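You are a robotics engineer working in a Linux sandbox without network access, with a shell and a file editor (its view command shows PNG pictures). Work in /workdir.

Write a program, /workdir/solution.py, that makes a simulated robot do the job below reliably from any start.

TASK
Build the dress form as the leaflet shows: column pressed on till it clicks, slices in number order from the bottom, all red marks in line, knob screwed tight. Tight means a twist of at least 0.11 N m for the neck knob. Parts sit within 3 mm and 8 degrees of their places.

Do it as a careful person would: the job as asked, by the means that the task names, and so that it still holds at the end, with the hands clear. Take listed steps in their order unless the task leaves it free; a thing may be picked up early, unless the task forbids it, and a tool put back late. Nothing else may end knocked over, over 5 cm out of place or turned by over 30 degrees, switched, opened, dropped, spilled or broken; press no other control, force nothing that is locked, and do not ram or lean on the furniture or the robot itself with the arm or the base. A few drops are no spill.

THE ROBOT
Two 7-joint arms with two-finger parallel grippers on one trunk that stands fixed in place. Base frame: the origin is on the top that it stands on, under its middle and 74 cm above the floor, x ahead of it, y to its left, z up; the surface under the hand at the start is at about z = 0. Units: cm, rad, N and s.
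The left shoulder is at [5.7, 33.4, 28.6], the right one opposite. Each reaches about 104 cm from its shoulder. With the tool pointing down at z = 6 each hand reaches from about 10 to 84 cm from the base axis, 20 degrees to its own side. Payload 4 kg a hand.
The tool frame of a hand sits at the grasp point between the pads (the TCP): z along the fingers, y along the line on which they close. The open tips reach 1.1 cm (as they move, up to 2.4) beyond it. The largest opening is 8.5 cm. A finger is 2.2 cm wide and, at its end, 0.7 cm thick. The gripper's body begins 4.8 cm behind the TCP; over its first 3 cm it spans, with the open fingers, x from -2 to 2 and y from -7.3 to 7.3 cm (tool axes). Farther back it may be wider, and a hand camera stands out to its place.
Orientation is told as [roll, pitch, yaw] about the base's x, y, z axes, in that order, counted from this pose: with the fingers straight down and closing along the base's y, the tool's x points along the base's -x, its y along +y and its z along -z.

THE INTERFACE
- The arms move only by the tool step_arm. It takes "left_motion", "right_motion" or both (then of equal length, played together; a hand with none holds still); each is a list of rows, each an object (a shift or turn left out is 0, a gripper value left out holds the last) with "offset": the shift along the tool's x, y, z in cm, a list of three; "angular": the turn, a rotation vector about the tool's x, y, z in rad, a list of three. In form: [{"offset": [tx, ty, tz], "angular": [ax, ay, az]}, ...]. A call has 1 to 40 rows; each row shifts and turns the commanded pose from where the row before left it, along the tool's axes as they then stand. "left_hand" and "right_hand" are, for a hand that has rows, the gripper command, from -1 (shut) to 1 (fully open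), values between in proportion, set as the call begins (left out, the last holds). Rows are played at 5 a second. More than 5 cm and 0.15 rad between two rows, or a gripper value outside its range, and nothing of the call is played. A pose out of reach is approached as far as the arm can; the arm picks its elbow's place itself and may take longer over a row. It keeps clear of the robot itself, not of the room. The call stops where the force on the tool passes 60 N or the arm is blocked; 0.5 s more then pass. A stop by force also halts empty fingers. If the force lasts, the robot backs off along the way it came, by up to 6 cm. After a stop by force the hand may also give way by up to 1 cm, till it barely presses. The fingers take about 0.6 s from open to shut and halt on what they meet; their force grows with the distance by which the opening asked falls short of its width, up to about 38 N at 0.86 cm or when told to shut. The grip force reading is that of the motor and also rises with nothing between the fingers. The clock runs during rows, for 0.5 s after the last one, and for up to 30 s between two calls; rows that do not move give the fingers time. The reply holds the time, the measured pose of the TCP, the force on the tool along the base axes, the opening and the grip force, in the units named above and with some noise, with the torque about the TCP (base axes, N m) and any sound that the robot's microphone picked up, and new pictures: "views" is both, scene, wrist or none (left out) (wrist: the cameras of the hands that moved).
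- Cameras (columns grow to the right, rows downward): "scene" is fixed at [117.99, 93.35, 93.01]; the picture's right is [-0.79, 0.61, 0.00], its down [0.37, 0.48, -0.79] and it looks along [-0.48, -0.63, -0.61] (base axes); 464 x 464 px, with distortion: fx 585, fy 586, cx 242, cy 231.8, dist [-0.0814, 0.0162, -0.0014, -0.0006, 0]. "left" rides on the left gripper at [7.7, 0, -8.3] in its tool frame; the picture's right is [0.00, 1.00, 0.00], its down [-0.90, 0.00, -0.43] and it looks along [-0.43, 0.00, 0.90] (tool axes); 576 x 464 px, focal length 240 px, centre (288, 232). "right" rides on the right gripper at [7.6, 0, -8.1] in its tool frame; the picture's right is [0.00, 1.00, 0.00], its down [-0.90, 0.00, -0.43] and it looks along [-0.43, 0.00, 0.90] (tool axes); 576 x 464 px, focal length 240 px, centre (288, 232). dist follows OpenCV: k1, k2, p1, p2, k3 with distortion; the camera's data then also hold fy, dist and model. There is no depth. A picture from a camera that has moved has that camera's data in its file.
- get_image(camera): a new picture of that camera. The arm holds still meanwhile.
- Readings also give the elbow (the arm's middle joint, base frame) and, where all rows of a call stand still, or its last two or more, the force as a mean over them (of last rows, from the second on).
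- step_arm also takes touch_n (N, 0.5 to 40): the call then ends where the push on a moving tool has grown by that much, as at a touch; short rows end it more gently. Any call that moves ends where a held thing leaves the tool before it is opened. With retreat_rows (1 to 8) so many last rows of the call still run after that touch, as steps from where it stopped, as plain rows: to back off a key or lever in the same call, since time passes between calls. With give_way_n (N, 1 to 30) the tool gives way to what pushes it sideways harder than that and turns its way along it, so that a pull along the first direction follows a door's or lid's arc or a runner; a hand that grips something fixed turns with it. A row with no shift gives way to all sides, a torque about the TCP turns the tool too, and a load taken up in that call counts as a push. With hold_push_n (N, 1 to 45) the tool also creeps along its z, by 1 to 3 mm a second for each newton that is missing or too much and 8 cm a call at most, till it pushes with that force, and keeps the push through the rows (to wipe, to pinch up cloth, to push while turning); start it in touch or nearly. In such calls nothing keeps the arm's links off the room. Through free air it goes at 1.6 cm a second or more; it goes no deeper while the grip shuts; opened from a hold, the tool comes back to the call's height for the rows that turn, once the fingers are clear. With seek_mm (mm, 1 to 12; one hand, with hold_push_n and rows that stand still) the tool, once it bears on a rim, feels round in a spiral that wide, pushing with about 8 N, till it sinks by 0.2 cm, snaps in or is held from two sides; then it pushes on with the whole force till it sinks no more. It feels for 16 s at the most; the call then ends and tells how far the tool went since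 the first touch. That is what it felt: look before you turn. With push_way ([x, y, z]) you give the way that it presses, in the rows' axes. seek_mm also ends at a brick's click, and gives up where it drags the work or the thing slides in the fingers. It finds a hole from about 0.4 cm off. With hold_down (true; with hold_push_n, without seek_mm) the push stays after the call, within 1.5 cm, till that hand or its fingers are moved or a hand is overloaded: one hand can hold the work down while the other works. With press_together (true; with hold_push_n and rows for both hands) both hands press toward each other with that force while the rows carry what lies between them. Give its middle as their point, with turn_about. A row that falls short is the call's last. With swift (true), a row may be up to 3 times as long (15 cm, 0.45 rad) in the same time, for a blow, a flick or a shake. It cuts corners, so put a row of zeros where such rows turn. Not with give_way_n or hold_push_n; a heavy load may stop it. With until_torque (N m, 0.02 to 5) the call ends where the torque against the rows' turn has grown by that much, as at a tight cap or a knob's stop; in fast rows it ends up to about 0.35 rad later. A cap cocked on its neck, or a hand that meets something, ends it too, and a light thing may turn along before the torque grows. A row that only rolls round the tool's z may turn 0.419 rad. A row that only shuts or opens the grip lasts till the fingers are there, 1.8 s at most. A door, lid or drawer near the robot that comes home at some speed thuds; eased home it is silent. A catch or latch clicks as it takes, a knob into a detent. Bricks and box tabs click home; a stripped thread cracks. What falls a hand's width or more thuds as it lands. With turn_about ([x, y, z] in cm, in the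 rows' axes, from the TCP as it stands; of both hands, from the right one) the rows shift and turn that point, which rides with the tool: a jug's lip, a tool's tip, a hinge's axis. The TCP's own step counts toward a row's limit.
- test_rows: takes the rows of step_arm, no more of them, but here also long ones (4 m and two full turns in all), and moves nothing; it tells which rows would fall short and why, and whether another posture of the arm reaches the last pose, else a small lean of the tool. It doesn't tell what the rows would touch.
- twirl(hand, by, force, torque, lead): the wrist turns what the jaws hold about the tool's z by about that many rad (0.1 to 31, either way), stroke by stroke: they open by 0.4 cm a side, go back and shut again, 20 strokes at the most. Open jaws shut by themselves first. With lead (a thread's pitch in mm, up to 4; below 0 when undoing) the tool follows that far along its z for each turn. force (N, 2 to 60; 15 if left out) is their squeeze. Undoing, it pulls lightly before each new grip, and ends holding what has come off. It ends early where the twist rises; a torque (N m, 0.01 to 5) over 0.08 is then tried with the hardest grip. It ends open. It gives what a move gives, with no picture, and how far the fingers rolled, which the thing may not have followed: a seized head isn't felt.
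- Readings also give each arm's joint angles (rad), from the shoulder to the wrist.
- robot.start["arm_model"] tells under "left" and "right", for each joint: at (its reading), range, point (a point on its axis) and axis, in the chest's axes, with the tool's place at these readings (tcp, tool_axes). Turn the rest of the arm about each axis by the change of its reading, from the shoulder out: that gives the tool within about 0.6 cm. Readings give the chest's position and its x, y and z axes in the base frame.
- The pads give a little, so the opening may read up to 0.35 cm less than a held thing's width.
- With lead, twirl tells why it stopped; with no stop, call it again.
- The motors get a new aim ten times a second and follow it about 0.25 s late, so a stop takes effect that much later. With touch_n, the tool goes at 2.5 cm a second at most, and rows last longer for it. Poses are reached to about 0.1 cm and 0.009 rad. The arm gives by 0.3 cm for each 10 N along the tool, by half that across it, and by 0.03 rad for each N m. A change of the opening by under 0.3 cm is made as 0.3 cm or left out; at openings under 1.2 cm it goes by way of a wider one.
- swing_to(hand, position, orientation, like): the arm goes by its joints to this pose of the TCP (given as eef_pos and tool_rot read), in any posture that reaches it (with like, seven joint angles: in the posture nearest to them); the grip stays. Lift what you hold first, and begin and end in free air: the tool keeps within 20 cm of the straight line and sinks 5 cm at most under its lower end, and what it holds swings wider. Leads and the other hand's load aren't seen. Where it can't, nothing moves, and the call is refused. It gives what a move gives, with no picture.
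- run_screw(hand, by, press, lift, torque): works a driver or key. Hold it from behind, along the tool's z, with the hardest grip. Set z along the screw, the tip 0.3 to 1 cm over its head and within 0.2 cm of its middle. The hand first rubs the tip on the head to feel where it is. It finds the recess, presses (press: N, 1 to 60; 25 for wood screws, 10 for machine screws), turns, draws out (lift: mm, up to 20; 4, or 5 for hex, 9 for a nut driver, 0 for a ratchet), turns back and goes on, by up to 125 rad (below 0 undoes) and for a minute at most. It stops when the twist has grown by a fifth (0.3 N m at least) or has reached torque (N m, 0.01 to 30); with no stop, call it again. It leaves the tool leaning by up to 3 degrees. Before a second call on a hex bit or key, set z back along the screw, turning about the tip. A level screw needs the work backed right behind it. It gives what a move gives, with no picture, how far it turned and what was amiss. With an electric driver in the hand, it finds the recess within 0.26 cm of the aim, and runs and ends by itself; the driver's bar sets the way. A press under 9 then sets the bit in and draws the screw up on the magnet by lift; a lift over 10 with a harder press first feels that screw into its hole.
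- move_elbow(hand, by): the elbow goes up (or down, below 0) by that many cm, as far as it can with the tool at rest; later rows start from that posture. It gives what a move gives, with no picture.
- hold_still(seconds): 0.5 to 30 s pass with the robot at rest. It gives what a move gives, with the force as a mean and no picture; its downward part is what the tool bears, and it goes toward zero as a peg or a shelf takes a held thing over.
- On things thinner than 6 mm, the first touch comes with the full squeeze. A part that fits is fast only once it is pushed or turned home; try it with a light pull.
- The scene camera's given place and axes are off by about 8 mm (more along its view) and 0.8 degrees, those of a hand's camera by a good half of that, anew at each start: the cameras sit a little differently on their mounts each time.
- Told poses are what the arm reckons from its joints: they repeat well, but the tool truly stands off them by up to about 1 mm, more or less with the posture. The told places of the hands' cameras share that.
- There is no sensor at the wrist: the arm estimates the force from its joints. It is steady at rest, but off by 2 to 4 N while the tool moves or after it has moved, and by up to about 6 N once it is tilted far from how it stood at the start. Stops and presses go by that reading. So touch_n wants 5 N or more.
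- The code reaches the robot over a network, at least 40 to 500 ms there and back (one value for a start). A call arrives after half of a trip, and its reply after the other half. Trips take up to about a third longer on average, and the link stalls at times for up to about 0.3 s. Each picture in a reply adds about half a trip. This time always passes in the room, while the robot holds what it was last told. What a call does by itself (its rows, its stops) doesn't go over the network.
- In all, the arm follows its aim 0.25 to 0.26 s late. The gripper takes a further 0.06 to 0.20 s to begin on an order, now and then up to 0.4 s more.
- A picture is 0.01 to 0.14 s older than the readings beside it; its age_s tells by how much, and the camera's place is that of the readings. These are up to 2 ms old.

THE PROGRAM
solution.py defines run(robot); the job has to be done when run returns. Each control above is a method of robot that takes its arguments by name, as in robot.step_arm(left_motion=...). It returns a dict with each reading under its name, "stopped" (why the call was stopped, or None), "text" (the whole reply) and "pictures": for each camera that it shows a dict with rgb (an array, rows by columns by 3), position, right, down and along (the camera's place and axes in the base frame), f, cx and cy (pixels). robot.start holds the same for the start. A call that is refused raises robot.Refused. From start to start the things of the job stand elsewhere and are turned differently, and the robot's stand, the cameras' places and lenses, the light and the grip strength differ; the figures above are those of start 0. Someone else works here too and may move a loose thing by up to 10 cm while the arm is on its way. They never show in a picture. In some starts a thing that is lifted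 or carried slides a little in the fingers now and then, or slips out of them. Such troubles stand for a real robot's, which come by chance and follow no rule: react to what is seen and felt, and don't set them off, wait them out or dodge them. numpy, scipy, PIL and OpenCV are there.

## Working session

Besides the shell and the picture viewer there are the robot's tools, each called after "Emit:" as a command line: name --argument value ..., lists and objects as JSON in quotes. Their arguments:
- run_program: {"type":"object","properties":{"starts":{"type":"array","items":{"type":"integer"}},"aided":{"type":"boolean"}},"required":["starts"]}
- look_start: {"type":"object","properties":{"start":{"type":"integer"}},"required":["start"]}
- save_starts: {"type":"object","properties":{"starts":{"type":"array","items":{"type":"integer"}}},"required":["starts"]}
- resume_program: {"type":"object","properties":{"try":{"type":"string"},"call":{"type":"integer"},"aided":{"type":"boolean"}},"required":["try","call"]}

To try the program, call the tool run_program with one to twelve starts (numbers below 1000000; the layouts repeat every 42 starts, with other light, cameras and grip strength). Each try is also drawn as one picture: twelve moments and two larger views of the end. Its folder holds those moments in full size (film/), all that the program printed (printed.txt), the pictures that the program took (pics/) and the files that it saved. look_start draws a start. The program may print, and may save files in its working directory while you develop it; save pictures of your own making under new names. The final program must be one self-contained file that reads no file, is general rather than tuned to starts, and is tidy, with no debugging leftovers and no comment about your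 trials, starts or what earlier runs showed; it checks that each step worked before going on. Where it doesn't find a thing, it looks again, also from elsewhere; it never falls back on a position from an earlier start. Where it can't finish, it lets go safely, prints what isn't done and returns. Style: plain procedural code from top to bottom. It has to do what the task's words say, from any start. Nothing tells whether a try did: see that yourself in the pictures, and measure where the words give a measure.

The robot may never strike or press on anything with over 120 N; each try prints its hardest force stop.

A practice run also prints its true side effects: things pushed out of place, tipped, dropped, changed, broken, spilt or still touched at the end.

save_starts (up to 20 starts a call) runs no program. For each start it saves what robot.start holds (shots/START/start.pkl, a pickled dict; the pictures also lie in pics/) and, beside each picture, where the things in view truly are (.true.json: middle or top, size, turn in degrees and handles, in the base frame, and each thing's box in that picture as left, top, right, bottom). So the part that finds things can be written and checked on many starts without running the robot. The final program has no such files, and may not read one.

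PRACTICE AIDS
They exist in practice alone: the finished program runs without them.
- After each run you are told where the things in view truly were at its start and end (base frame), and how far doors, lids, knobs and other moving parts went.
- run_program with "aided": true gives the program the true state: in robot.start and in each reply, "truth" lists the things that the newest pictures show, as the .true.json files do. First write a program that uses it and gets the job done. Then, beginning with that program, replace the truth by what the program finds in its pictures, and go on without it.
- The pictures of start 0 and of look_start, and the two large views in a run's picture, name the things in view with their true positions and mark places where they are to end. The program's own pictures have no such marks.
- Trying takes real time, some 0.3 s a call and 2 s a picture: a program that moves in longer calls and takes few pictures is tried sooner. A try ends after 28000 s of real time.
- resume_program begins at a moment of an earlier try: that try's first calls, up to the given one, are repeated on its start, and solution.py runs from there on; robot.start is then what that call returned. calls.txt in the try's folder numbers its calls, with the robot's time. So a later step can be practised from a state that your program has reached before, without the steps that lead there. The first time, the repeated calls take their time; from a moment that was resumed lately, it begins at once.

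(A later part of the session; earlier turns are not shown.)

```bash
cd /workdir; ls; ls dev runs; wc -l dev/*.py; cat dev/p1_geo.py dev/p1b_shapes.py
```

```text
dev
pics
runs
shots
solution.py
start0
dev:
dv.py
e1.py
e2.py
e3.py
e4.py
e4lib.py
e5.py
ld.py
lib0.py
mont.py
ortho0.py
p1_geo.py
p1b_shapes.py
p2_arm.py
p3_see.py
shapefit.py
t1.py
t2.py
t3.py
t4.py
t5.py
t6.py
t7.py
t8.py
t9.py

runs:
002_start0
003_start0
004_start0
005_start0
006_start14
007_start7
   31 dev/dv.py
   26 dev/e1.py
   28 dev/e2.py
   19 dev/e3.py
   48 dev/e4.py
   28 dev/e4lib.py
   35 dev/e5.py
   48 dev/ld.py
   35 dev/lib0.py
   16 dev/mont.py
   19 dev/ortho0.py
   81 dev/p1_geo.py
   77 dev/p1b_shapes.py
  339 dev/p2_arm.py
  207 dev/p3_see.py
   68 dev/shapefit.py
    7 dev/t1.py
   24 dev/t2.py
   10 dev/t3.py
   22 dev/t4.py
   40 dev/t5.py
   10 dev/t6.py
   11 dev/t7.py
   19 dev/t8.py
   29 dev/t9.py
 1277 total
"""Builds the dress form: column, slices 1 to 14, neck, collar and knob."""
import math

import cv2
import numpy as np
from scipy import ndimage
from scipy.spatial.transform import Rotation

# Lengths are in cm and angles in rad. A pose is a 4 x 4 matrix, in the base frame unless told.
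HANDS = ("left", "right")
UP = np.array([0.0, 0.0, 1.0])
DOWNWARD = np.diag([-1.0, 1.0, -1.0])
FULL_OPENING = 8.5

state = {}


# ---------------------------------------------------------------- poses

def pose(place=(0, 0, 0), axes=None):
    result = np.eye(4)
    result[:3, 3] = place
    if axes is not None:
        result[:3, :3] = axes
    return result


def shift(x=0.0, y=0.0, z=0.0):
    return pose((x, y, z))


def turn(x=0.0, y=0.0, z=0.0):
    return pose(axes=Rotation.from_rotvec([x, y, z]).as_matrix())


def inverse(frame):
    return pose(-frame[:3, :3].T @ frame[:3, 3], frame[:3, :3].T)


def carry(frame, points):
    return np.asarray(points) @ frame[:3, :3].T + frame[:3, 3]


def unit(vectors):
    return vectors / (np.linalg.norm(vectors, axis=-1, keepdims=True) + 1e-12)


def wrap(angle):
    return (angle + math.pi) % (2 * math.pi) - math.pi


def heading(frame):
    return math.atan2(frame[1, 0], frame[0, 0])


def tilt(frame):
    return math.acos(np.clip(frame[2, 2], -1, 1))


def rotation_vector(axes):
    return Rotation.from_matrix(axes).as_rotvec()


def apart(first, second):
    """Distance and angle between two poses."""
    return (np.linalg.norm(first[:3, 3] - second[:3, 3]),
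            np.linalg.norm(rotation_vector(first[:3, :3].T @ second[:3, :3])))


def level(place, yaw):
    return shift(*place) @ turn(z=yaw)


def tool_at(place, yaw):
    return level(place, yaw) @ pose(axes=DOWNWARD)


def lean_to(direction):
    """The shortest rotation vector that turns the vertical into this direction."""
    across = np.cross(UP, direction)
    return unit(across) * math.atan2(np.linalg.norm(across), direction[2])


# ---------------------------------------------------------------- the parts' shapes
# A part's frame has its origin under its middle, z up its axis and its red mark toward -y.

MAT_HALF, MAT_TOP = (41.0, 15.0), 1.2
SLICE_THICKNESS, PEG_OFFSET, PEG_HEIGHT = 1.2, 1.3, 0.7
SLICE_SIZES = {  # half width, depth in front of the pegs, depth behind them
    1: (4.08, 2.39, 2.69), 2: (4.38, 2.53, 3.00), 3: (4.18, 2.58, 2.73), 4: (3.84, 2.44, 2.39),
    5: (3.39, 2.23, 2.09), 6: (2.98, 2.04, 1.88), 7: (3.14, 2.25, 2.04), 8: (3.38, 2.59, 2.18),
    9: (3.63, 3.08, 2.34), 10: (3.78, 3.28, 2.45), 11: (3.93, 2.79, 2.48), 12: (4.28, 2.25, 2.29),
    13: (4.58, 1.79, 2.00), 14: (3.28, 1.54, 1.69)}
SLICES = [f"slice {number}" for number in SLICE_SIZES]


def oval(half_width, front, back, power=2.0, count=48):
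    angle = (np.arange(count) + 0.5) * 2 * math.pi / count
    cos, sin = np.cos(angle), np.sin(angle)
    radius = (np.abs(cos) ** power + np.abs(sin) ** power) ** (-1 / power)
    return np.c_[half_width * radius * cos, np.where(sin < 0, front, back) * radius * sin]


def rectangle(half_x, half_y, count=6):
    share = np.linspace(-1, 1, count, endpoint=False)
    side = np.r_[np.c_[np.ones(count), share], np.c_[-share, np.ones(count)]]
    return np.r_[side, -side] * (half_x, half_y)


def loft(section, profile, x=0.0, y=0.0, weight=1.0):
    """The edges of a solid whose section is scaled along a profile of (scale, height).

    Each row holds a point, the edge's direction, the normals of its two faces and a weight.
    """
    profile = np.array(profile, float)
    fine = [profile[:1]]
    for low, high in zip(profile, profile[1:]):
        fine.append(np.linspace(low, high, 2 + int(abs(high[1] - low[1]) / 0.35))[1:])
    rings = np.array([np.c_[section * scale + (x, y), np.full(len(section), z)] for scale, z in np.vstack(fine)])
    rise, ahead = np.diff(rings, axis=0), np.roll(rings, -1, axis=1) - rings
    around = ahead + np.roll(ahead, 1, axis=1)
    bands = unit(np.cross(around[:-1] + around[1:], rise))
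    cap = np.tile(UP, (1, len(section), 1))
    facets = unit(np.cross(ahead[:-1] + ahead[1:], rise))
    rims = np.concatenate([rings, unit(around), np.r_[-cap, bands], np.r_[bands, cap]], axis=2)
    seams = np.concatenate([rings[:-1] + rise / 2, unit(rise), np.roll(facets, 1, axis=1), facets], axis=2)
    edges = np.r_[rims.reshape(-1, 12), seams.reshape(-1, 12)]
    return np.c_[edges, np.full(len(edges), weight)]


def lathe(profile, count=40, **where):
    return loft(oval(1, 1, 1, count=count), profile, **where)


def pegs(height):
    profile = [(0.35, height), (0.35, height + PEG_HEIGHT - 0.1), (0.27, height + PEG_HEIGHT)]
    return [lathe(profile, 16, x=side * PEG_OFFSET, weight=0.3) for side in (-1, 1)]


def shape(solids, blocks, height):
    edges = np.vstack(solids)
    return {"edges": edges, "blocks": blocks, "height": height, "skin": edges[::max(1, len(edges) // 60), :3]}


def slice_shape(number, power=2.35):
    half_width, front, back = SLICE_SIZES[number]
    body = loft(oval(half_width, front, back, power, 96), [(1, 0), (1, SLICE_THICKNESS)])
    body[body[:, 2] < 0.01, 12] = 0.3
    deep = max(front, back)
    blocks = [(half_width, deep, 0, SLICE_THICKNESS, 0.9 * deep)]
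    if number == 14:
        return shape([body, lathe([(0.3, 1.2), (0.3, 4.3)], 16, weight=0.3)], blocks + [(0.3, 0.3, 0, 4.3, 0.3)], 1.2)
    return shape([body] + pegs(SLICE_THICKNESS), blocks + [(1.65, 0.38, 0, 1.9, 0.38)], SLICE_THICKNESS)


SHAPES = {name: slice_shape(number) for name, number in zip(SLICES, SLICE_SIZES)}
SHAPES["foot"] = shape([lathe([(4.8, 0), (4.8, 0.5), (4.2, 0.9), (3.0, 1.3), (1.5, 1.6)], 64), loft(rectangle(0.8, 0.5), [(1, 1.6), (1, 3.0)])],
                       [(4.8, 4.8, 0, 1.6, 4.8), (0.8, 0.5, 0, 3.0, 0)], 1.6)
```

```bash
cd /workdir; cat dev/p2_arm.py
```

```text
# ---------------------------------------------------------------- the arms and the room around them

def set_up(robot):
    state.clear()
    state.update(robot=robot, reply=robot.start, arm={}, parts={}, fixtures={}, views=[],
                 mount={hand: np.eye(4) for hand in HANDS}, load={hand: None for hand in HANDS},
                 opening={hand: FULL_OPENING for hand in HANDS},
                 aim={hand: None for hand in HANDS})
    chest = np.array(robot.start["chest position"])
    for hand in HANDS:
        model = robot.start["arm_model"][hand]
        axes = unit(np.array(model["axis"]))
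        state["arm"][hand] = {
            "at": np.array(model["at"]), "range": np.array(model["range"]), "axes": axes,
            "cross": np.cross(np.eye(3)[None], axes[:, None]), "points": np.array(model["point"]) + chest,
            "tool": pose(np.array(model["tcp"]) + chest, np.array(model["tool_axes"]).T)}
        base = state["arm"][hand]["points"][0]
        state["fixtures"][hand + " base"] = block(shift(base[0], base[1], 0), 4.8, 4.8, 0, 20, 4.8)
    state["fixtures"]["table"] = block(np.eye(4), 300, 300, -20, 0, 0)


def tool(hand):
    reply = state["reply"]
    axes = Rotation.from_euler("xyz", reply[hand + "_tool_rot"]).as_matrix() @ DOWNWARD
    return pose(reply[hand + "_eef_pos"], axes)


def joints(hand):
    return np.array(state["reply"][hand + "_joint angles"], float)


def other(hand):
    return HANDS[hand == "left"]


def chain(hand, angles):
    """For each row of joint angles: the tool's pose and each joint's place and axis."""
    arm, count = state["arm"][hand], len(angles)
    axes, place = np.tile(np.eye(3), (count, 1, 1)), np.zeros((count, 3))
    points, spins = np.empty((count, 7, 3)), np.empty((count, 7, 3))
    for k in range(7):
        points[:, k], spins[:, k] = axes @ arm["points"][k] + place, axes @ arm["axes"][k]
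        by, cross = (angles[:, k] - arm["at"][k])[:, None, None], arm["cross"][k]
        axes = axes @ (np.eye(3) + np.sin(by) * cross + (1 - np.cos(by)) * (cross @ cross))
        place = points[:, k] - axes @ arm["points"][k]
    frames = np.tile(np.eye(4), (count, 1, 1))
    frames[:, :3, :3], frames[:, :3, 3] = axes, place
    return frames @ arm["tool"], points, spins


def follow(hand, angles, goals, steps, elbow_up=0.0):
    """Joint angles that bring the tool to the goals by the least change, and the misses in cm."""
    for step in range(steps + 1):
        frames, points, spins = chain(hand, angles)
        error = np.hstack([(goals[:, :3, 3] - frames[:, :3, 3]) / 40,
                           rotation_vector(goals[:, :3, :3] @ frames[:, :3, :3].transpose(0, 2, 1))])
        size = np.linalg.norm(error, axis=1, keepdims=True)
        if step == steps:
            return angles, 40 * size[:, 0]
        slope = np.concatenate([np.cross(spins, frames[:, None, :3, 3] - points) / 40, spins], axis=2)
        change = np.zeros_like(angles)
        if step < steps - 3:
            change[:, 2] = -elbow_up * angles[:, 2]
        rest = error * np.minimum(1, 0.5 / (size + 1e-9)) - np.einsum("nji,nj->ni", slope, change)
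        normal = slope.transpose(0, 2, 1) @ slope + 4e-4 * np.eye(6)
        angles = angles + change + (slope @ np.linalg.solve(normal, rest[..., None]))[..., 0]
        angles[:, 3] = np.clip(angles[:, 3], 0.15, 2.8)


def posture(hand, goals):
    """Elbow-up joint angles for tool poses, and the misses in cm."""
    arm = state["arm"][hand]
    wrist = goals[:, :3, 3] - 31 * goals[:, :3, 2] - arm["points"][0]
    angles = np.tile([0.0, 0.7, 0.0, 1.4, 0.0, 1.0, 0.0], (len(goals), 1))
    angles[:, 0] = np.arctan2(wrist[:, 1], wrist[:, 0]) * arm["axes"][0, 2]
    frames, _, spins = chain(hand, angles)
    angles[:, 6] = np.arctan2(np.sum(np.cross(frames[:, :3, 0], goals[:, :3, 0]) * spins[:, 6], axis=1),
                              np.sum(frames[:, :3, 0] * goals[:, :3, 0], axis=1))
    angles, miss = follow(hand, angles, goals, 16, elbow_up=0.7)
    return wrap(angles), miss


def joint_room(hand, angles):
    """How far postures are from the joints' ends, a stretched elbow and a straight wrist."""
    low, high = state["arm"][hand]["range"].T.copy()
    low[3], low[5] = 0.25, 0.2
    return np.minimum(angles - low, high - angles).min(axis=1)


def block(frame, half_x, half_y, bottom, top, rounding):
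    """An obstacle: an upright prism with rounded corners."""
    return (inverse(frame @ shift(z=(bottom + top) / 2)),
            np.array([half_x - rounding, half_y - rounding, (top - bottom) / 2]), rounding)


def block_distance(obstacle, points):
    back, half, rounding = obstacle
    beyond = np.abs(carry(back, points)) - half
    side = (np.hypot(np.maximum(beyond[..., 0], 0), np.maximum(beyond[..., 1], 0))
            + np.minimum(np.maximum(beyond[..., 0], beyond[..., 1]), 0) - rounding)
    return (np.hypot(np.maximum(side, 0), np.maximum(beyond[..., 2], 0))
            + np.minimum(np.maximum(side, beyond[..., 2]), 0))


def tip_reach(opening):
    """How far the fingertips stand beyond the TCP at this opening."""
    return min(2.42, 5.72 * math.sqrt(1 - ((opening / 2 - 0.5) / 5.72) ** 2) - 3.22)


def hand_spheres(opening):
    """Spheres (x, y, z, radius in the tool frame) round the fingers, the gripper and its camera."""
    tip, half = tip_reach(opening), opening / 2
    spheres = [(0, 0, -8, 3.0), (7.9, 0, -9.9, 2.6), (5, 0, -11.5, 1.5), (-4.3, 0, -10.3, 2.8)]
    spheres += [(0, 0, z, 4.7) for z in (-13, -17, -21, -25, -29)]
    spheres += [(5.5, y, -15.4, 2.9) for y in (-3, 0, 3)]
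    for side in (-1, 1):
        spheres += [(0, side * 2.2, -8.3, 2.6), (0, side * 5.6, -8.2, 2.2)]
        spheres += [(0, side * (half + out), tip - 5.4, 1.9) for out in (0.2, 1.8)]
        for x in (-1.05, 0, 1.05):
            spheres += [(x, side * (half + out), tip - 0.03, 0.03) for out in (0, 0.7)]
            spheres += [(x * 0.7, side * (half + 0.7), tip - back, 0.7) for back in (1.2, 2.2, 3.2)]
    return np.array(spheres)


def arm_spheres(hand, angles, spheres):
    """Middles and radii of spheres round the whole arm: first the links, then those on the tool."""
    frames, points, _ = chain(hand, angles)
    share = np.linspace(0, 1, 6)[None, :, None]
    links = [points[:, a, None] * (1 - share) + points[:, b, None] * share for a, b in ((1, 3), (3, 5))]
    on_tool = spheres[:, :3] @ frames[:, :3, :3].transpose(0, 2, 1) + frames[:, None, :3, 3]
    return np.concatenate(links + [on_tool], axis=1), np.r_[np.full(12, 5.5), spheres[:, 3]]


def obstacles(skip=()):
    found = [value for name, value in state["fixtures"].items() if name not in skip]
    for name, part in state["parts"].items():
        if name not in skip and part["pose"] is not None:
            found += [block(part["pose"], *size) for size in SHAPES[name]["blocks"]]
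    return found


def clearance(hand, angles, spheres, skip=(), other_angles=None):
    """The least distance in cm between the arm and anything else, for each posture."""
    middles, radii = arm_spheres(hand, angles, spheres)
    least = np.full(len(angles), 9.0)
    for obstacle in obstacles(skip):
        near = block_distance(obstacle, middles[:, 12:].mean(axis=1)) < 32
        if near.any():
            gaps = block_distance(obstacle, middles[near, 1:]) - radii[1:]
            least[near] = np.minimum(least[near], gaps.min(axis=1))
    least = np.minimum(least, (block_distance(state["fixtures"]["leaflet"], middles[:, :12]) - 5.5).min(axis=1))
    shoulder = np.linalg.norm(middles[:, 12:] - middles[:, :1], axis=2) - radii[12:] - 7
    if other_angles is None:
        other_angles = joints(other(hand))
    theirs, their_radii = arm_spheres(other(hand), other_angles[None], hand_spheres(FULL_OPENING)[:16])
    big = radii > 1.8
    between = (np.linalg.norm(middles[:, big, None] - theirs[0], axis=3)
               - radii[big, None] - their_radii - 1.0)
    return np.minimum(least, np.minimum(shoulder.min(axis=1), between.min(axis=(1, 2))))


# ---------------------------------------------------------------- moving

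def blend(start, end, share):
    """The pose that lies this share of the straight way from start to end."""
    by = rotation_vector(start[:3, :3].T @ end[:3, :3]) * share
    return pose(start[:3, 3] + (end[:3, 3] - start[:3, 3]) * share, start[:3, :3] @ turn(*by)[:3, :3])


def rows_through(start, frames, stride):
    rows = []
    for frame in frames:
        distance, angle = apart(start, frame)
        count = max(1, math.ceil(max(distance / stride, angle / 0.148)))
        stages = [blend(start, frame, k / count) for k in range(count + 1)]
        for before, after in zip(stages, stages[1:]):
            step = inverse(before) @ after
            rows.append({"offset": step[:3, 3].tolist(), "angular": rotation_vector(step[:3, :3]).tolist()})
        start = frame
    return rows


def still(count):
    return [{"offset": [0.0, 0.0, 0.0]} for _ in range(count)]


def aim(hand):
    """The pose that the hand was last told, or its measured pose where that isn't known."""
    told, now = state["aim"][hand], tool(hand)
    if told is None:
        return now
    distance, angle = apart(told, now)
    return told if distance < 0.25 and angle < 0.02 else now


def move(hand, frames, opening=None, stride=4.9, rest=0, **options):
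    """Moves the tool straight through these poses. Tells whether it went all the way."""
    rows = rows_through(aim(hand), frames, stride) + still(rest)
    if opening is not None:
        state["opening"][hand] = opening
        options[hand + "_hand"] = float(np.clip(2 * opening / FULL_OPENING - 1, -1, 1))
    goal = frames[-1] if frames else aim(hand)
    for first in range(0, len(rows), 40):
        state["reply"] = state["robot"].step_arm(**{hand + "_motion": rows[first:first + 40]}, **options)
        if state["reply"]["stopped"]:
            state["aim"][hand] = None
            return False
    state["aim"][hand] = goal
    return True


def yaw_and_lean(frame):
    lean = lean_to(-frame[:3, 2])
    return heading(turn(*-lean) @ frame @ pose(axes=DOWNWARD)), lean


def arcs(start, goal):
    """Ways up, over and down from start to goal at several heights, with either way of turning."""
    (yaw, lean), (end_yaw, end_lean) = yaw_and_lean(start), yaw_and_lean(goal)
    here, there = start[:3, 3], goal[:3, 3]
    short = wrap(end_yaw - yaw)
    aside = unit(np.cross(UP, there - here))
    low, ways = max(here[2], there[2]), []
    share = np.r_[np.zeros(5), np.linspace(0, 1, 25), np.ones(5)]
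    leans = Rotation.from_rotvec(lean + np.outer(share, end_lean - lean)).as_matrix()
    for by in (short, short - math.copysign(2 * math.pi, short)):
        axes = leans @ Rotation.from_rotvec(np.outer(yaw + by * share, UP)).as_matrix() @ DOWNWARD
        for heights in [(here[2], there[2])] + [(max(low, z),) * 2 for z in (low, low + 5, low + 11, 33, 38)]:
            for bow in (0, -12, 12, -24, 24):
                first, last = np.r_[here[:2], heights[0]], np.r_[there[:2], heights[1]]
                over = np.linspace(first, last, 25) + bow * np.outer(np.sin(np.linspace(0, math.pi, 25)), aside)
                places = np.vstack([np.linspace(here, first, 6)[:-1], over, np.linspace(last, there, 6)[1:]])
                frames = np.tile(np.eye(4), (len(places), 1, 1))
                frames[:, :3, :3], frames[:, :3, 3] = axes, places
                length = np.linalg.norm(np.diff(places, axis=0), axis=1).sum()
                ways.append((length + 20 * abs(by), frames))
    return np.array([frames for _, frames in sorted(ways, key=lambda way: way[0])])


def play(hand, angles, ways):
    """The joint angles along each way as the arm would follow it, and whether it can."""
    now, good, track = np.tile(angles, (len(ways), 1)), np.ones(len(ways), bool), []
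    for k in range(ways.shape[1]):
        before = now
        now, miss = follow(hand, now, ways[:, k], 2)
        good &= (miss < 0.7) & (np.abs(now - before).max(axis=1) < 0.6)
        good &= joint_room(hand, now) > min(0.03, joint_room(hand, angles[None])[0] - 0.02)
        track.append(now)
    return np.stack(track, axis=1), good


def carried_spheres(hand, opening=None):
    """Spheres round the hand and what it holds."""
    if state["load"][hand] is None:
        return hand_spheres(state["opening"][hand] if opening is None else opening)
    name, in_hand = state["load"][hand]
    skin = carry(in_hand, SHAPES[name]["skin"])
    return np.vstack([hand_spheres(state["reply"][hand + "_grip_width"]), np.c_[skin, np.zeros(len(skin))]])


def route(hand, goal, opening=None):
    """A clear way to the goal and the posture at its end, or None."""
    ways, spheres = arcs(tool(hand), goal), carried_spheres(hand, opening)
    tracks, good = play(hand, joints(hand), ways)
    for way, track in zip(ways[good], tracks[good]):
        gaps = clearance(hand, track, spheres)
        from_start = np.linalg.norm(track - track[0], axis=1)
        to_end = np.linalg.norm(track - track[-1], axis=1)
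        needed = np.minimum(1.5, np.minimum(gaps[0] + 3 * from_start, gaps[-1] + 3 * to_end) - 0.3)
        if gaps[-1] > 0 and (gaps >= needed).all():
            return way, track[-1]
    return None


def thinned(way):
    """The fewest poses of a way that still describe it within a few millimetres."""
    kept, first = [], 0
    for last in range(2, len(way)):
        sizes = [apart(way[first], way[k]) for k in range(first + 1, last + 1)]
        spans = [distance + 20 * angle for distance, angle in sizes]
        misses = [apart(blend(way[first], way[last], span / (spans[-1] + 1e-9)), way[first + 1 + k])
                  for k, span in enumerate(spans)]
        if sizes[-1][1] > 1.5 or any(distance > 0.3 or angle > 0.02 for distance, angle in misses):
            first = last - 1
            kept.append(way[first])
    return kept + [way[-1]]


def raise_elbow(hand):
    if abs(joints(hand)[2]) > 0.45 and state["load"][hand] is None:
        try:
            state["reply"] = state["robot"].move_elbow(hand=hand, by=15)
        except state["robot"].Refused:
            pass


def travel(hand, goal, opening=None, rest=0):
    """Brings the tool to the goal along a clear way. Tells whether it got there."""
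    found = route(hand, goal, opening)
    if found is None:
        return False
    move(hand, thinned(found[0]), opening, rest=rest)
    distance, angle = apart(tool(hand), goal)
    return distance < 1.0 and angle < 0.05


def parking(hand):
    side = 1 if hand == "left" else -1
    return [tool_at((x, side * y, z), side * yaw)
            for x, y, z in ((38, 50, 32), (42, 46, 36)) for yaw in (2.4, 1.6, 3.2, 0.8, 4.0, 0.0, 4.8)]


def parked_joints(hand):
    return posture(hand, np.array(parking(hand)[:1]))[0][0]


def park(hand):
    """Takes a hand out of the other one's way."""
    if min(apart(tool(hand), spot)[0] for spot in parking(hand)) < 3:
        return True
    now = tool(hand)
    done = any(travel(hand, spot) for spot in sorted(parking(hand), key=lambda spot: sum(apart(spot, now))
                                                     + 20 * apart(spot, now)[1]))
    raise_elbow(hand)
    return done


def ease(hand, goals, spheres, skip=()):
    """A cost for each tool pose: low where the arm reaches it freely, infinite where it doesn't."""
    angles, miss = posture(hand, goals)
    room = joint_room(hand, angles)
    cost = np.full(len(goals), np.inf)
    good = (miss < 0.15) & (room > 0.06)
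    if good.any():
        gaps = clearance(hand, angles[good], spheres, skip, parked_joints(other(hand)))
        cost[good] = np.where(gaps > 0, 4 * np.maximum(0, 0.35 - room[good]) + 0.5 * np.maximum(0, 0.6 - gaps), np.inf)
    return cost
```

```bash
cd /workdir; cat dev/p3_see.py; cat dev/ld.py dev/dv.py dev/e4lib.py
```

```text
# ---------------------------------------------------------------- pictures and fitting shapes to them

CAMERA_PLACE = (7.68, 0.0, -8.3)
TRIALS = np.random.default_rng(1).normal(size=(1500, 6))


def make_view(picture, hand=None):
    """A picture with its camera's told pose, its colours as lightness and two hues, and the hand in it."""
    rgb = cv2.GaussianBlur(picture["rgb"].astype(np.float32), (0, 0), 0.6)
    red, green, blue = rgb.transpose(2, 0, 1)
    hues = [cv2.GaussianBlur(hue, (0, 0), 0.7) for hue in (1.5 * (red - green), green - blue)]
    axes = Rotation.from_matrix(np.c_[picture["right"], picture["down"], picture["along"]]).as_matrix()
    view = {"picture": picture, "hand": hand, "told": pose(picture["position"], axes), "rgb": rgb,
            "colour": np.dstack([rgb.mean(axis=2)] + hues), "free": np.ones(rgb.shape[:2], np.uint8),
            "glow": cv2.GaussianBlur(rgb.mean(axis=2), (0, 0), 3) + 15}
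    if hand:
        view["tool"], view["opening"] = tool(hand), state["reply"][hand + "_grip_width"]
        view["free"] = free_of_hand(view)
    return view


def camera(view):
    return view["told"] @ state["mount"][view["hand"]] if view["hand"] else view["told"]


def to_pixels(view, seen):
    """Pixels of points given in the camera's frame."""
    picture, depth = view["picture"], np.maximum(seen[..., 2], 0.5)
    x, y = seen[..., 0] / depth, seen[..., 1] / depth
    if "dist" in picture:
        k1, k2, p1, p2, k3 = picture["dist"]
        r2 = np.minimum(x * x + y * y, 2.5)
        gain = 1 + r2 * (k1 + r2 * (k2 + r2 * k3))
        x, y = x * gain + 2 * p1 * x * y + p2 * (r2 + 2 * x * x), y * gain + p1 * (r2 + 2 * y * y) + 2 * p2 * x * y
    return np.stack([picture["f"] * x + picture["cx"] - 0.5,
                     picture.get("fy", picture["f"]) * y + picture["cy"] - 0.5], axis=-1)


def project(view, points):
    return to_pixels(view, carry(inverse(camera(view)), points))


def sample(image, pixels, border=cv2.BORDER_REPLICATE):
    grid = pixels.reshape(len(pixels), -1, 2).astype(np.float32)
    values = cv2.remap(image, grid, None, cv2.INTER_LINEAR, borderMode=border)
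    return values.reshape(pixels.shape[:-1] + image.shape[2:])


def is_free(view, pixels):
    return sample(view["free"], pixels, cv2.BORDER_CONSTANT) > 0


def free_of_hand(view):
    """A mask of the pixels in which the camera's own gripper doesn't show."""
    tip, half = tip_reach(view["opening"]), view["opening"] / 2
    boxes = [((-2.2, 2.2), (-8, 8), (-8.0, -5.3))]
    for side in (-1, 1):
        boxes += [((-1.2, 1.2), (side * (half + 0.05), side * (half + 1.5)), (tip - 4, tip + 0.1)),
                  ((-2.0, 2.0), (side * (half - 0.2), side * (half + 3.3)), (tip - 6.5, tip - 3.7))]
    free = np.zeros(view["rgb"].shape[:2], np.uint8)
    free[3:-3, 3:-3] = 1
    for box in boxes:
        corners = np.array(np.meshgrid(*box)).reshape(3, -1).T
        pixels = project(view, carry(view["tool"], corners)).astype(np.int32)
        cv2.fillConvexPoly(free, cv2.convexHull(pixels), 0)
    return free


def visible_edges(view, name, frame):
    """The shape's outline and creases as this camera sees them: points, normals in the picture, weights."""
    edges = SHAPES[name]["edges"]
    sight = unit(carry(inverse(frame), camera(view)[:3, 3]) - edges[:, :3])
    first, second = np.sum(edges[:, 6:9] * sight, axis=1), np.sum(edges[:, 9:12] * sight, axis=1)
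    crease = np.sum(edges[:, 6:9] * edges[:, 9:12], axis=1) < 0.5
    chosen = (first * second < 0) | (crease & (first > 0) & (second > 0))
    edges, sight = edges[chosen], sight[chosen]
    rays = edges[:, None, :3] + sight[:, None] * np.array([0.15, 0.35, 0.6, 1, 1.5, 2.2, 3])[:, None]
    hidden = np.zeros(len(edges), bool)
    for size in SHAPES[name].get("cores", ()):
        hidden |= (block_distance(block(np.eye(4), *size), rays) < 0).any(axis=1)
    pixels = project(view, carry(frame, edges[:, :3]))
    along = project(view, carry(frame, edges[:, :3] + 0.02 * edges[:, 3:6])) - pixels
    shown = ~hidden & is_free(view, pixels)
    return edges[shown, :3], unit(along[shown])[:, ::-1] * (1, -1), edges[shown, 12]


def edge_profiles(view, pixels, normals, reach):
    """The change of colour at half-pixel steps along each normal, and the brightness there."""
    steps = np.arange(-math.ceil(2 * reach) - 1, math.ceil(2 * reach) + 2) / 2
    line = pixels[:, None] + steps[:, None] * normals[:, None]
    aside = normals[:, None, ::-1] * (1, -1)
    colours = sum(sample(view["colour"], line + by * aside) for by in (-1, 0, 1)) / 3
    change = np.linalg.norm(colours[:, 2:] - colours[:, :-2], axis=2)
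    return steps[1:-1], change, sample(view["glow"], line[:, 1:-1])


def nudged(frame, by):
    return frame @ pose(by[:3], Rotation.from_rotvec(by[3:]).as_matrix())


def slopes(view, frame, points, normals):
    """How the edges move along their normals with the part's pose and with the camera's."""
    back = inverse(camera(view)) @ frame
    seen = carry(back, points)
    pixels = to_pixels(view, seen)
    push = np.stack([np.sum((to_pixels(view, seen + 0.01 * axis) - pixels) * normals, axis=1)
                     for axis in np.eye(3)], axis=1) / 0.01
    local = push @ back[:3, :3]
    return pixels, np.c_[local, np.cross(points, local)], -np.c_[push, np.cross(seen, push)]


def nearest_edges(view, pixels, normals, reach):
    """The offset of the likeliest edge along each normal, and how clear it is."""
    steps, change, glow = edge_profiles(view, pixels, normals, reach + 0.5)
    before, middle, after = change[:, :-2], change[:, 1:-1], change[:, 2:]
    strength = np.where((middle >= before) & (middle > after), middle / glow[:, 1:-1], 0)
    worth = strength / (strength + 0.08)
    best = np.argmax(worth * np.exp(-(steps[1:-1] / reach) ** 2), axis=1)
    each = np.arange(len(best))
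    low, peak, high = before[each, best], middle[each, best], after[each, best]
    offsets = steps[1:-1][best] + 0.25 * np.clip((high - low) / (2 * peak - low - high + 1e-9), -1, 1)
    return offsets, np.clip((strength[each, best] - 0.015) / 0.04, 0, 1)


def pixels_per_cm(view, frame):
    return view["picture"]["f"] / max(3.0, carry(inverse(camera(view)), frame[:3, 3])[2])


def rough_fit(name, frame, views, spread):
    """The best of many poses scattered about this one."""
    trials = np.r_[np.zeros((1, 6)), TRIALS * spread]
    score = np.zeros(len(trials))
    for view in views:
        points, normals, weights = visible_edges(view, name, frame)
        if len(points) < 10:
            continue
        pixels, slope, _ = slopes(view, frame, points, normals)
        moves = trials @ slope.T
        steps, change, glow = edge_profiles(view, pixels, normals, min(30, 2.5 * moves.std() + 2))
        worth = ndimage.gaussian_filter1d(change / (change + 0.1 * glow), 1 + moves.std() / 3, axis=1)
        index = np.clip(np.rint((moves - steps[0]) * 2), 0, len(steps) - 1).astype(int)
        score += worth[np.arange(len(points)), index] @ weights / weights.sum()
    return nudged(frame, trials[np.argmax(score * (1 - 0.01 * np.r_[0, np.sum(TRIALS ** 2, axis=1)]))])


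def adjust(items, views, reaches, mounts=False):
    """Fits the poses of items (name, pose, spread) to the edges in the views, if asked the cameras' mounts too."""
    frames = [frame for _, frame, _ in items]
    first_mount, first_view = 6 * len(items), 6 * len(items) + 12
    spread = np.concatenate([spread for _, _, spread in items]
                            + [np.repeat([0.5, 0.012], 3) if mounts else np.full(6, 1e-6)] * 2
                            + [np.full(3 * len(views), 0.04 if len(views) > 1 else 1e-6)])
    total = np.zeros(len(spread))
    for reach in reaches:
        groups = []
        for v, view in enumerate(views):
            sway = total[first_view + 3 * v:first_view + 3 * v + 3]
            swayed = dict(view, told=view["told"] @ shift(*sway))
            for k, (name, _, _) in enumerate(items):
                points, normals, weights = visible_edges(swayed, name, frames[k])
                if len(points) < 10:
                    continue
                pixels, by_part, by_camera = slopes(swayed, frames[k], points, normals)
                window = max(1.5, reach * pixels_per_cm(view, frames[k]))
                offsets, clear = nearest_edges(view, pixels, normals, window)
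                columns = np.r_[6 * k + np.arange(6), first_mount + 6 * HANDS.index(view["hand"]) + np.arange(6),
                                first_view + 3 * v + np.arange(3)]
                groups.append((columns, np.c_[by_part, by_camera, by_camera[:, :3]], offsets, weights * clear, window))
        step = np.zeros(len(spread))
        for narrowing in (1.0, 0.6, 0.35):
            normal, pull = np.diag(spread ** -2.0), -total / spread ** 2
            for columns, slope, offsets, weights, window in groups:
                misses = (offsets - slope @ step[columns]) / max(0.5, window * narrowing)
                weighted = slope.T * (weights / (1 + misses ** 2) ** 2)
                normal[np.ix_(columns, columns)] += weighted @ slope
                pull[columns] += weighted @ offsets
            step = np.linalg.solve(normal, pull)
        total += step
        frames = [nudged(frame, step[6 * k:6 * k + 6]) for k, frame in enumerate(frames)]
        if mounts:
            for h, hand in enumerate(HANDS):
                state["mount"][hand] = nudged(state["mount"][hand], step[first_mount + 6 * h:][:6])
    return frames


def agreement(name, frame, views):
    """The share of the shape's visible edges that the pictures show where they should be."""
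    met, expected = 0.0, 1e-9
    for view in views:
        points, normals, weights = visible_edges(view, name, frame)
        if len(points) >= 10:
            offsets, clear = nearest_edges(view, project(view, carry(frame, points)), normals, 2.0)
            met += np.sum(weights * clear * np.exp(-(offsets / 0.9) ** 2))
            expected += weights.sum()
    return met / expected


def fit(name, frame, views, spread):
    """The pose near this one at which the shape suits the views best, and how well it does."""
    spread = np.array(spread, float)
    frame = rough_fit(name, frame, views, spread)
    if spread[:3].max() > 0.25:
        frame = rough_fit(name, frame, views, spread / 3)
    frame = adjust([(name, frame, spread)], views, (0.2, 0.12, 0.08, 0.05))[0]
    return frame, agreement(name, frame, views)
import pickle,sys,os,glob,time,json
D=os.path.dirname(os.path.abspath('/workdir/dev/x'))
for f in sorted(glob.glob('/workdir/dev/p[0-9]*.py')): exec(compile(open(f).read(),f,'exec'))
from dv import save
np.set_printoptions(precision=3,suppress=True,linewidth=180)
class Fake:
    class Refused(Exception): pass
    def __init__(s,start): s.start=start
def old_view(L,w=8.53):
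    h=L['hand']
    if h=='scene': return make_view(L['pic'])
    state['reply']={h+'_eef_pos':L['tool'][:3,3],h+'_tool_rot':Rotation.from_matrix(L['tool'][:3,:3]@DOWNWARD).as_euler('xyz'),h+'_grip_width':w}
    return make_view(L['pic'],h)
def overlay(view,items,centre=None,half=None,size=400,dots=True):
    if centre is None:
        px=project(view,carry(items[0][1],SHAPES[items[0][0]]['skin'])); centre=(px.min(0)+px.max(0))/2; half=half or max(20,(px.max(0)-px.min(0)).max()*0.62)
    s=size/(2*half)
    M=np.array([[s,0,size/2-s*centre[0]],[0,s,size/2-s*centre[1]]])
    im=cv2.warpAffine(view['picture']['rgb'],M,(size,size),flags=cv2.INTER_CUBIC)
    for name,frame in items:
        if not dots: break
        pts,n,w=visible_edges(view,name,frame)
        if len(pts)==0: continue
        for p in project(view,carry(frame,pts))*s+M[:,2]:
            cv2.circle(im,(int(round(p[0]*16)),int(round(p[1]*16))),16,(0,255,255),-1,cv2.LINE_AA,4)
    return im
def fmt(T): return '%7.2f %7.2f %6.2f yaw %6.1f tilt %4.1f'%(*T[:3,3],math.degrees(heading(T)),math.degrees(tilt(T)))
def truth_items(start):
    T={}
    for t in start['truth']:
        if t['name']=='form slice':
            k=min(SLICE_SIZES,key=lambda k:abs(2*SLICE_SIZES[k][0]-t['size'][0])+abs(SLICE_SIZES[k][1]+SLICE_SIZES[k][2]-t['size'][1]))
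            a,f,b=SLICE_SIZES[k]
            T[SLICES[k-1]]=(level((*t['centre'][:2],t['foot_top_z'][0]),math.radians(t['yaw']))@shift(y=(f-b)/2),t['tilt'],t)
        else: T[t['name'][5:]]=(level((*t['centre'][:2],t['foot_top_z'][0]),math.radians(t['yaw'])),t['tilt'],t)
    return T
def side_view(view,frame,ur,vr,res=0.016):
    ax=frame[:3,2]; u=unit(np.cross(ax,camera(view)[:3,3]-frame[:3,3]))
    a,b=np.meshgrid(np.arange(ur[0],ur[1],res),np.arange(vr[1],vr[0],-res))
    im=sample(view['picture']['rgb'],project(view,frame[:3,3]+a[...,None]*u+b[...,None]*ax))
    im=np.ascontiguousarray(np.clip((im/255.)**0.75*300,0,255).astype(np.uint8))
    for i in np.arange(np.ceil(ur[0]*2),ur[1]*2):
        for j in np.arange(np.ceil(vr[0]*2),vr[1]*2):
            cv2.circle(im,(int((i/2-ur[0])/res+.5),int((vr[1]-j/2)/res+.5)),2 if (i%2==0 and j%2==0) else 1,(255,0,0) if i==0 or j==0 else (0,200,255),-1)
    return im
def ray_hit(view,px,z):
    c=camera(view);p=view['picture']; d=c[:3,:3]@[(px[0]+.5-p['cx'])/p['f'],(px[1]+.5-p['cy'])/p['f'],1]
    return c[:3,3]+d*(z-c[2,3])/d[2]
import json,pickle,glob,numpy as np,cv2
from PIL import Image
def loadpic(f):
    p=json.load(open(f[:-4]+'.json'))
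    for k in ('position','right','down','along','dist'):
        if k in p: p[k]=np.array(p[k],float)
    p['rgb']=np.array(Image.open(f).convert('RGB'))
    return p
def proj(p,X):
    d=X-p['position']; x=d@p['right'];y=d@p['down'];z=d@p['along']
    x=x/z;y=y/z
    if 'dist' in p:
        k1,k2,p1,p2,k3=p['dist'];r2=x*x+y*y;g=1+k1*r2+k2*r2*r2+k3*r2**3
        x,y=x*g+2*p1*x*y+p2*(r2+2*x*x),y*g+p1*(r2+2*y*y)+2*p2*x*y
    return np.stack([p['f']*x+p['cx'],p.get('fy',p['f'])*y+p['cy']],-1)
def plane(p,o,u,v,ur,vr,res,grid=1.0):
    a,b=np.meshgrid(np.arange(ur[0],ur[1],res),np.arange(vr[0],vr[1],res))
    X=np.array(o)+a[...,None]*np.array(u)+b[...,None]*np.array(v)
    m=proj(p,X).astype(np.float32)
    im=cv2.remap(p['rgb'],m[...,0]-0.5,m[...,1]-0.5,cv2.INTER_CUBIC)
    if grid:
        for i in np.arange(np.ceil(ur[0]/grid),ur[1]/grid):
            for j in np.arange(np.ceil(vr[0]/grid),vr[1]/grid):
                c=(int((i*grid-ur[0])/res+.5),int((j*grid-vr[0])/res+.5))
                cv2.circle(im,c,2 if (i%5==0 and j%5==0) else 1,(255,0,0) if i==0 or j==0 else (0,200,255),-1)
    return im
def save(ims,cols=4,out='/tmp/m.png'):
    h=max(i.shape[0] for i in ims);w=max(i.shape[1] for i in ims);rows=(len(ims)+cols-1)//cols
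    M=np.zeros((rows*h,min(cols,len(ims))*w,3),np.uint8)
    for k,i in enumerate(ims): M[k//cols*h:k//cols*h+i.shape[0],k%cols*w:k%cols*w+i.shape[1]]=i
    Image.fromarray(M).save(out)
CAMERA = pose((7.68, 0, -8.3))
def view_goals(target, distance, leans=(0,0.2,0.4,0.6,0.8)):
    goals=[];cost=[]
    for lean in leans:
        for az in (np.arange(8)*math.pi/4 if lean else [0]):
            for yaw in np.arange(12)*math.pi/6:
                R=turn(lean*math.cos(az),lean*math.sin(az),0)@tool_at((0,0,0),yaw)@turn(y=0.14)
                ray=(R@turn(y=-0.14))[:3,2]
                goals.append(shift(*(np.array(target)-ray*distance))@R@inverse(CAMERA)); cost.append((lean,yaw))
    return np.array(goals),np.array(cost)
def look(hands,target,distance,yaw=None,period=2*math.pi,leans=(0,0.2,0.4,0.6,0.8),az=None):
    goals,c=view_goals(target,distance,leans)
    opts=[]
    for h in hands:
        cost=ease(h,goals,hand_spheres(8.5)+[0,0,0,1.0])+3*c[:,0]+0.1*np.array([apart(g,tool(h))[1] for g in goals])
        if yaw is not None: cost+=1.5*np.abs((c[:,1]-yaw+period/2)%period-period/2)
        if az is not None: cost+=4*np.abs(wrap(np.arctan2(-goals[:,1,2],-goals[:,0,2])-az))
        opts+=[(cost[k],h,k) for k in np.argsort(cost)[:8] if np.isfinite(cost[k])]
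    for cc,h,k in sorted(opts):
        park(other(h)); raise_elbow(h)
        if travel(h,goals[k],rest=2):
            r=state['robot'].get_image(camera=h)
            LOG.append(dict(hand=h,tool=tool(h),pic=r['pictures'][h],truth=r.get('truth'),q=joints(h),target=target))
            if 0: print(h,np.round(target,1),np.round(c[k],2),joints(h),state['reply']['t'])
            return True
        print('fail',h,k,state['reply']['stopped'])
    print('no view',target)
LOG=[]
```

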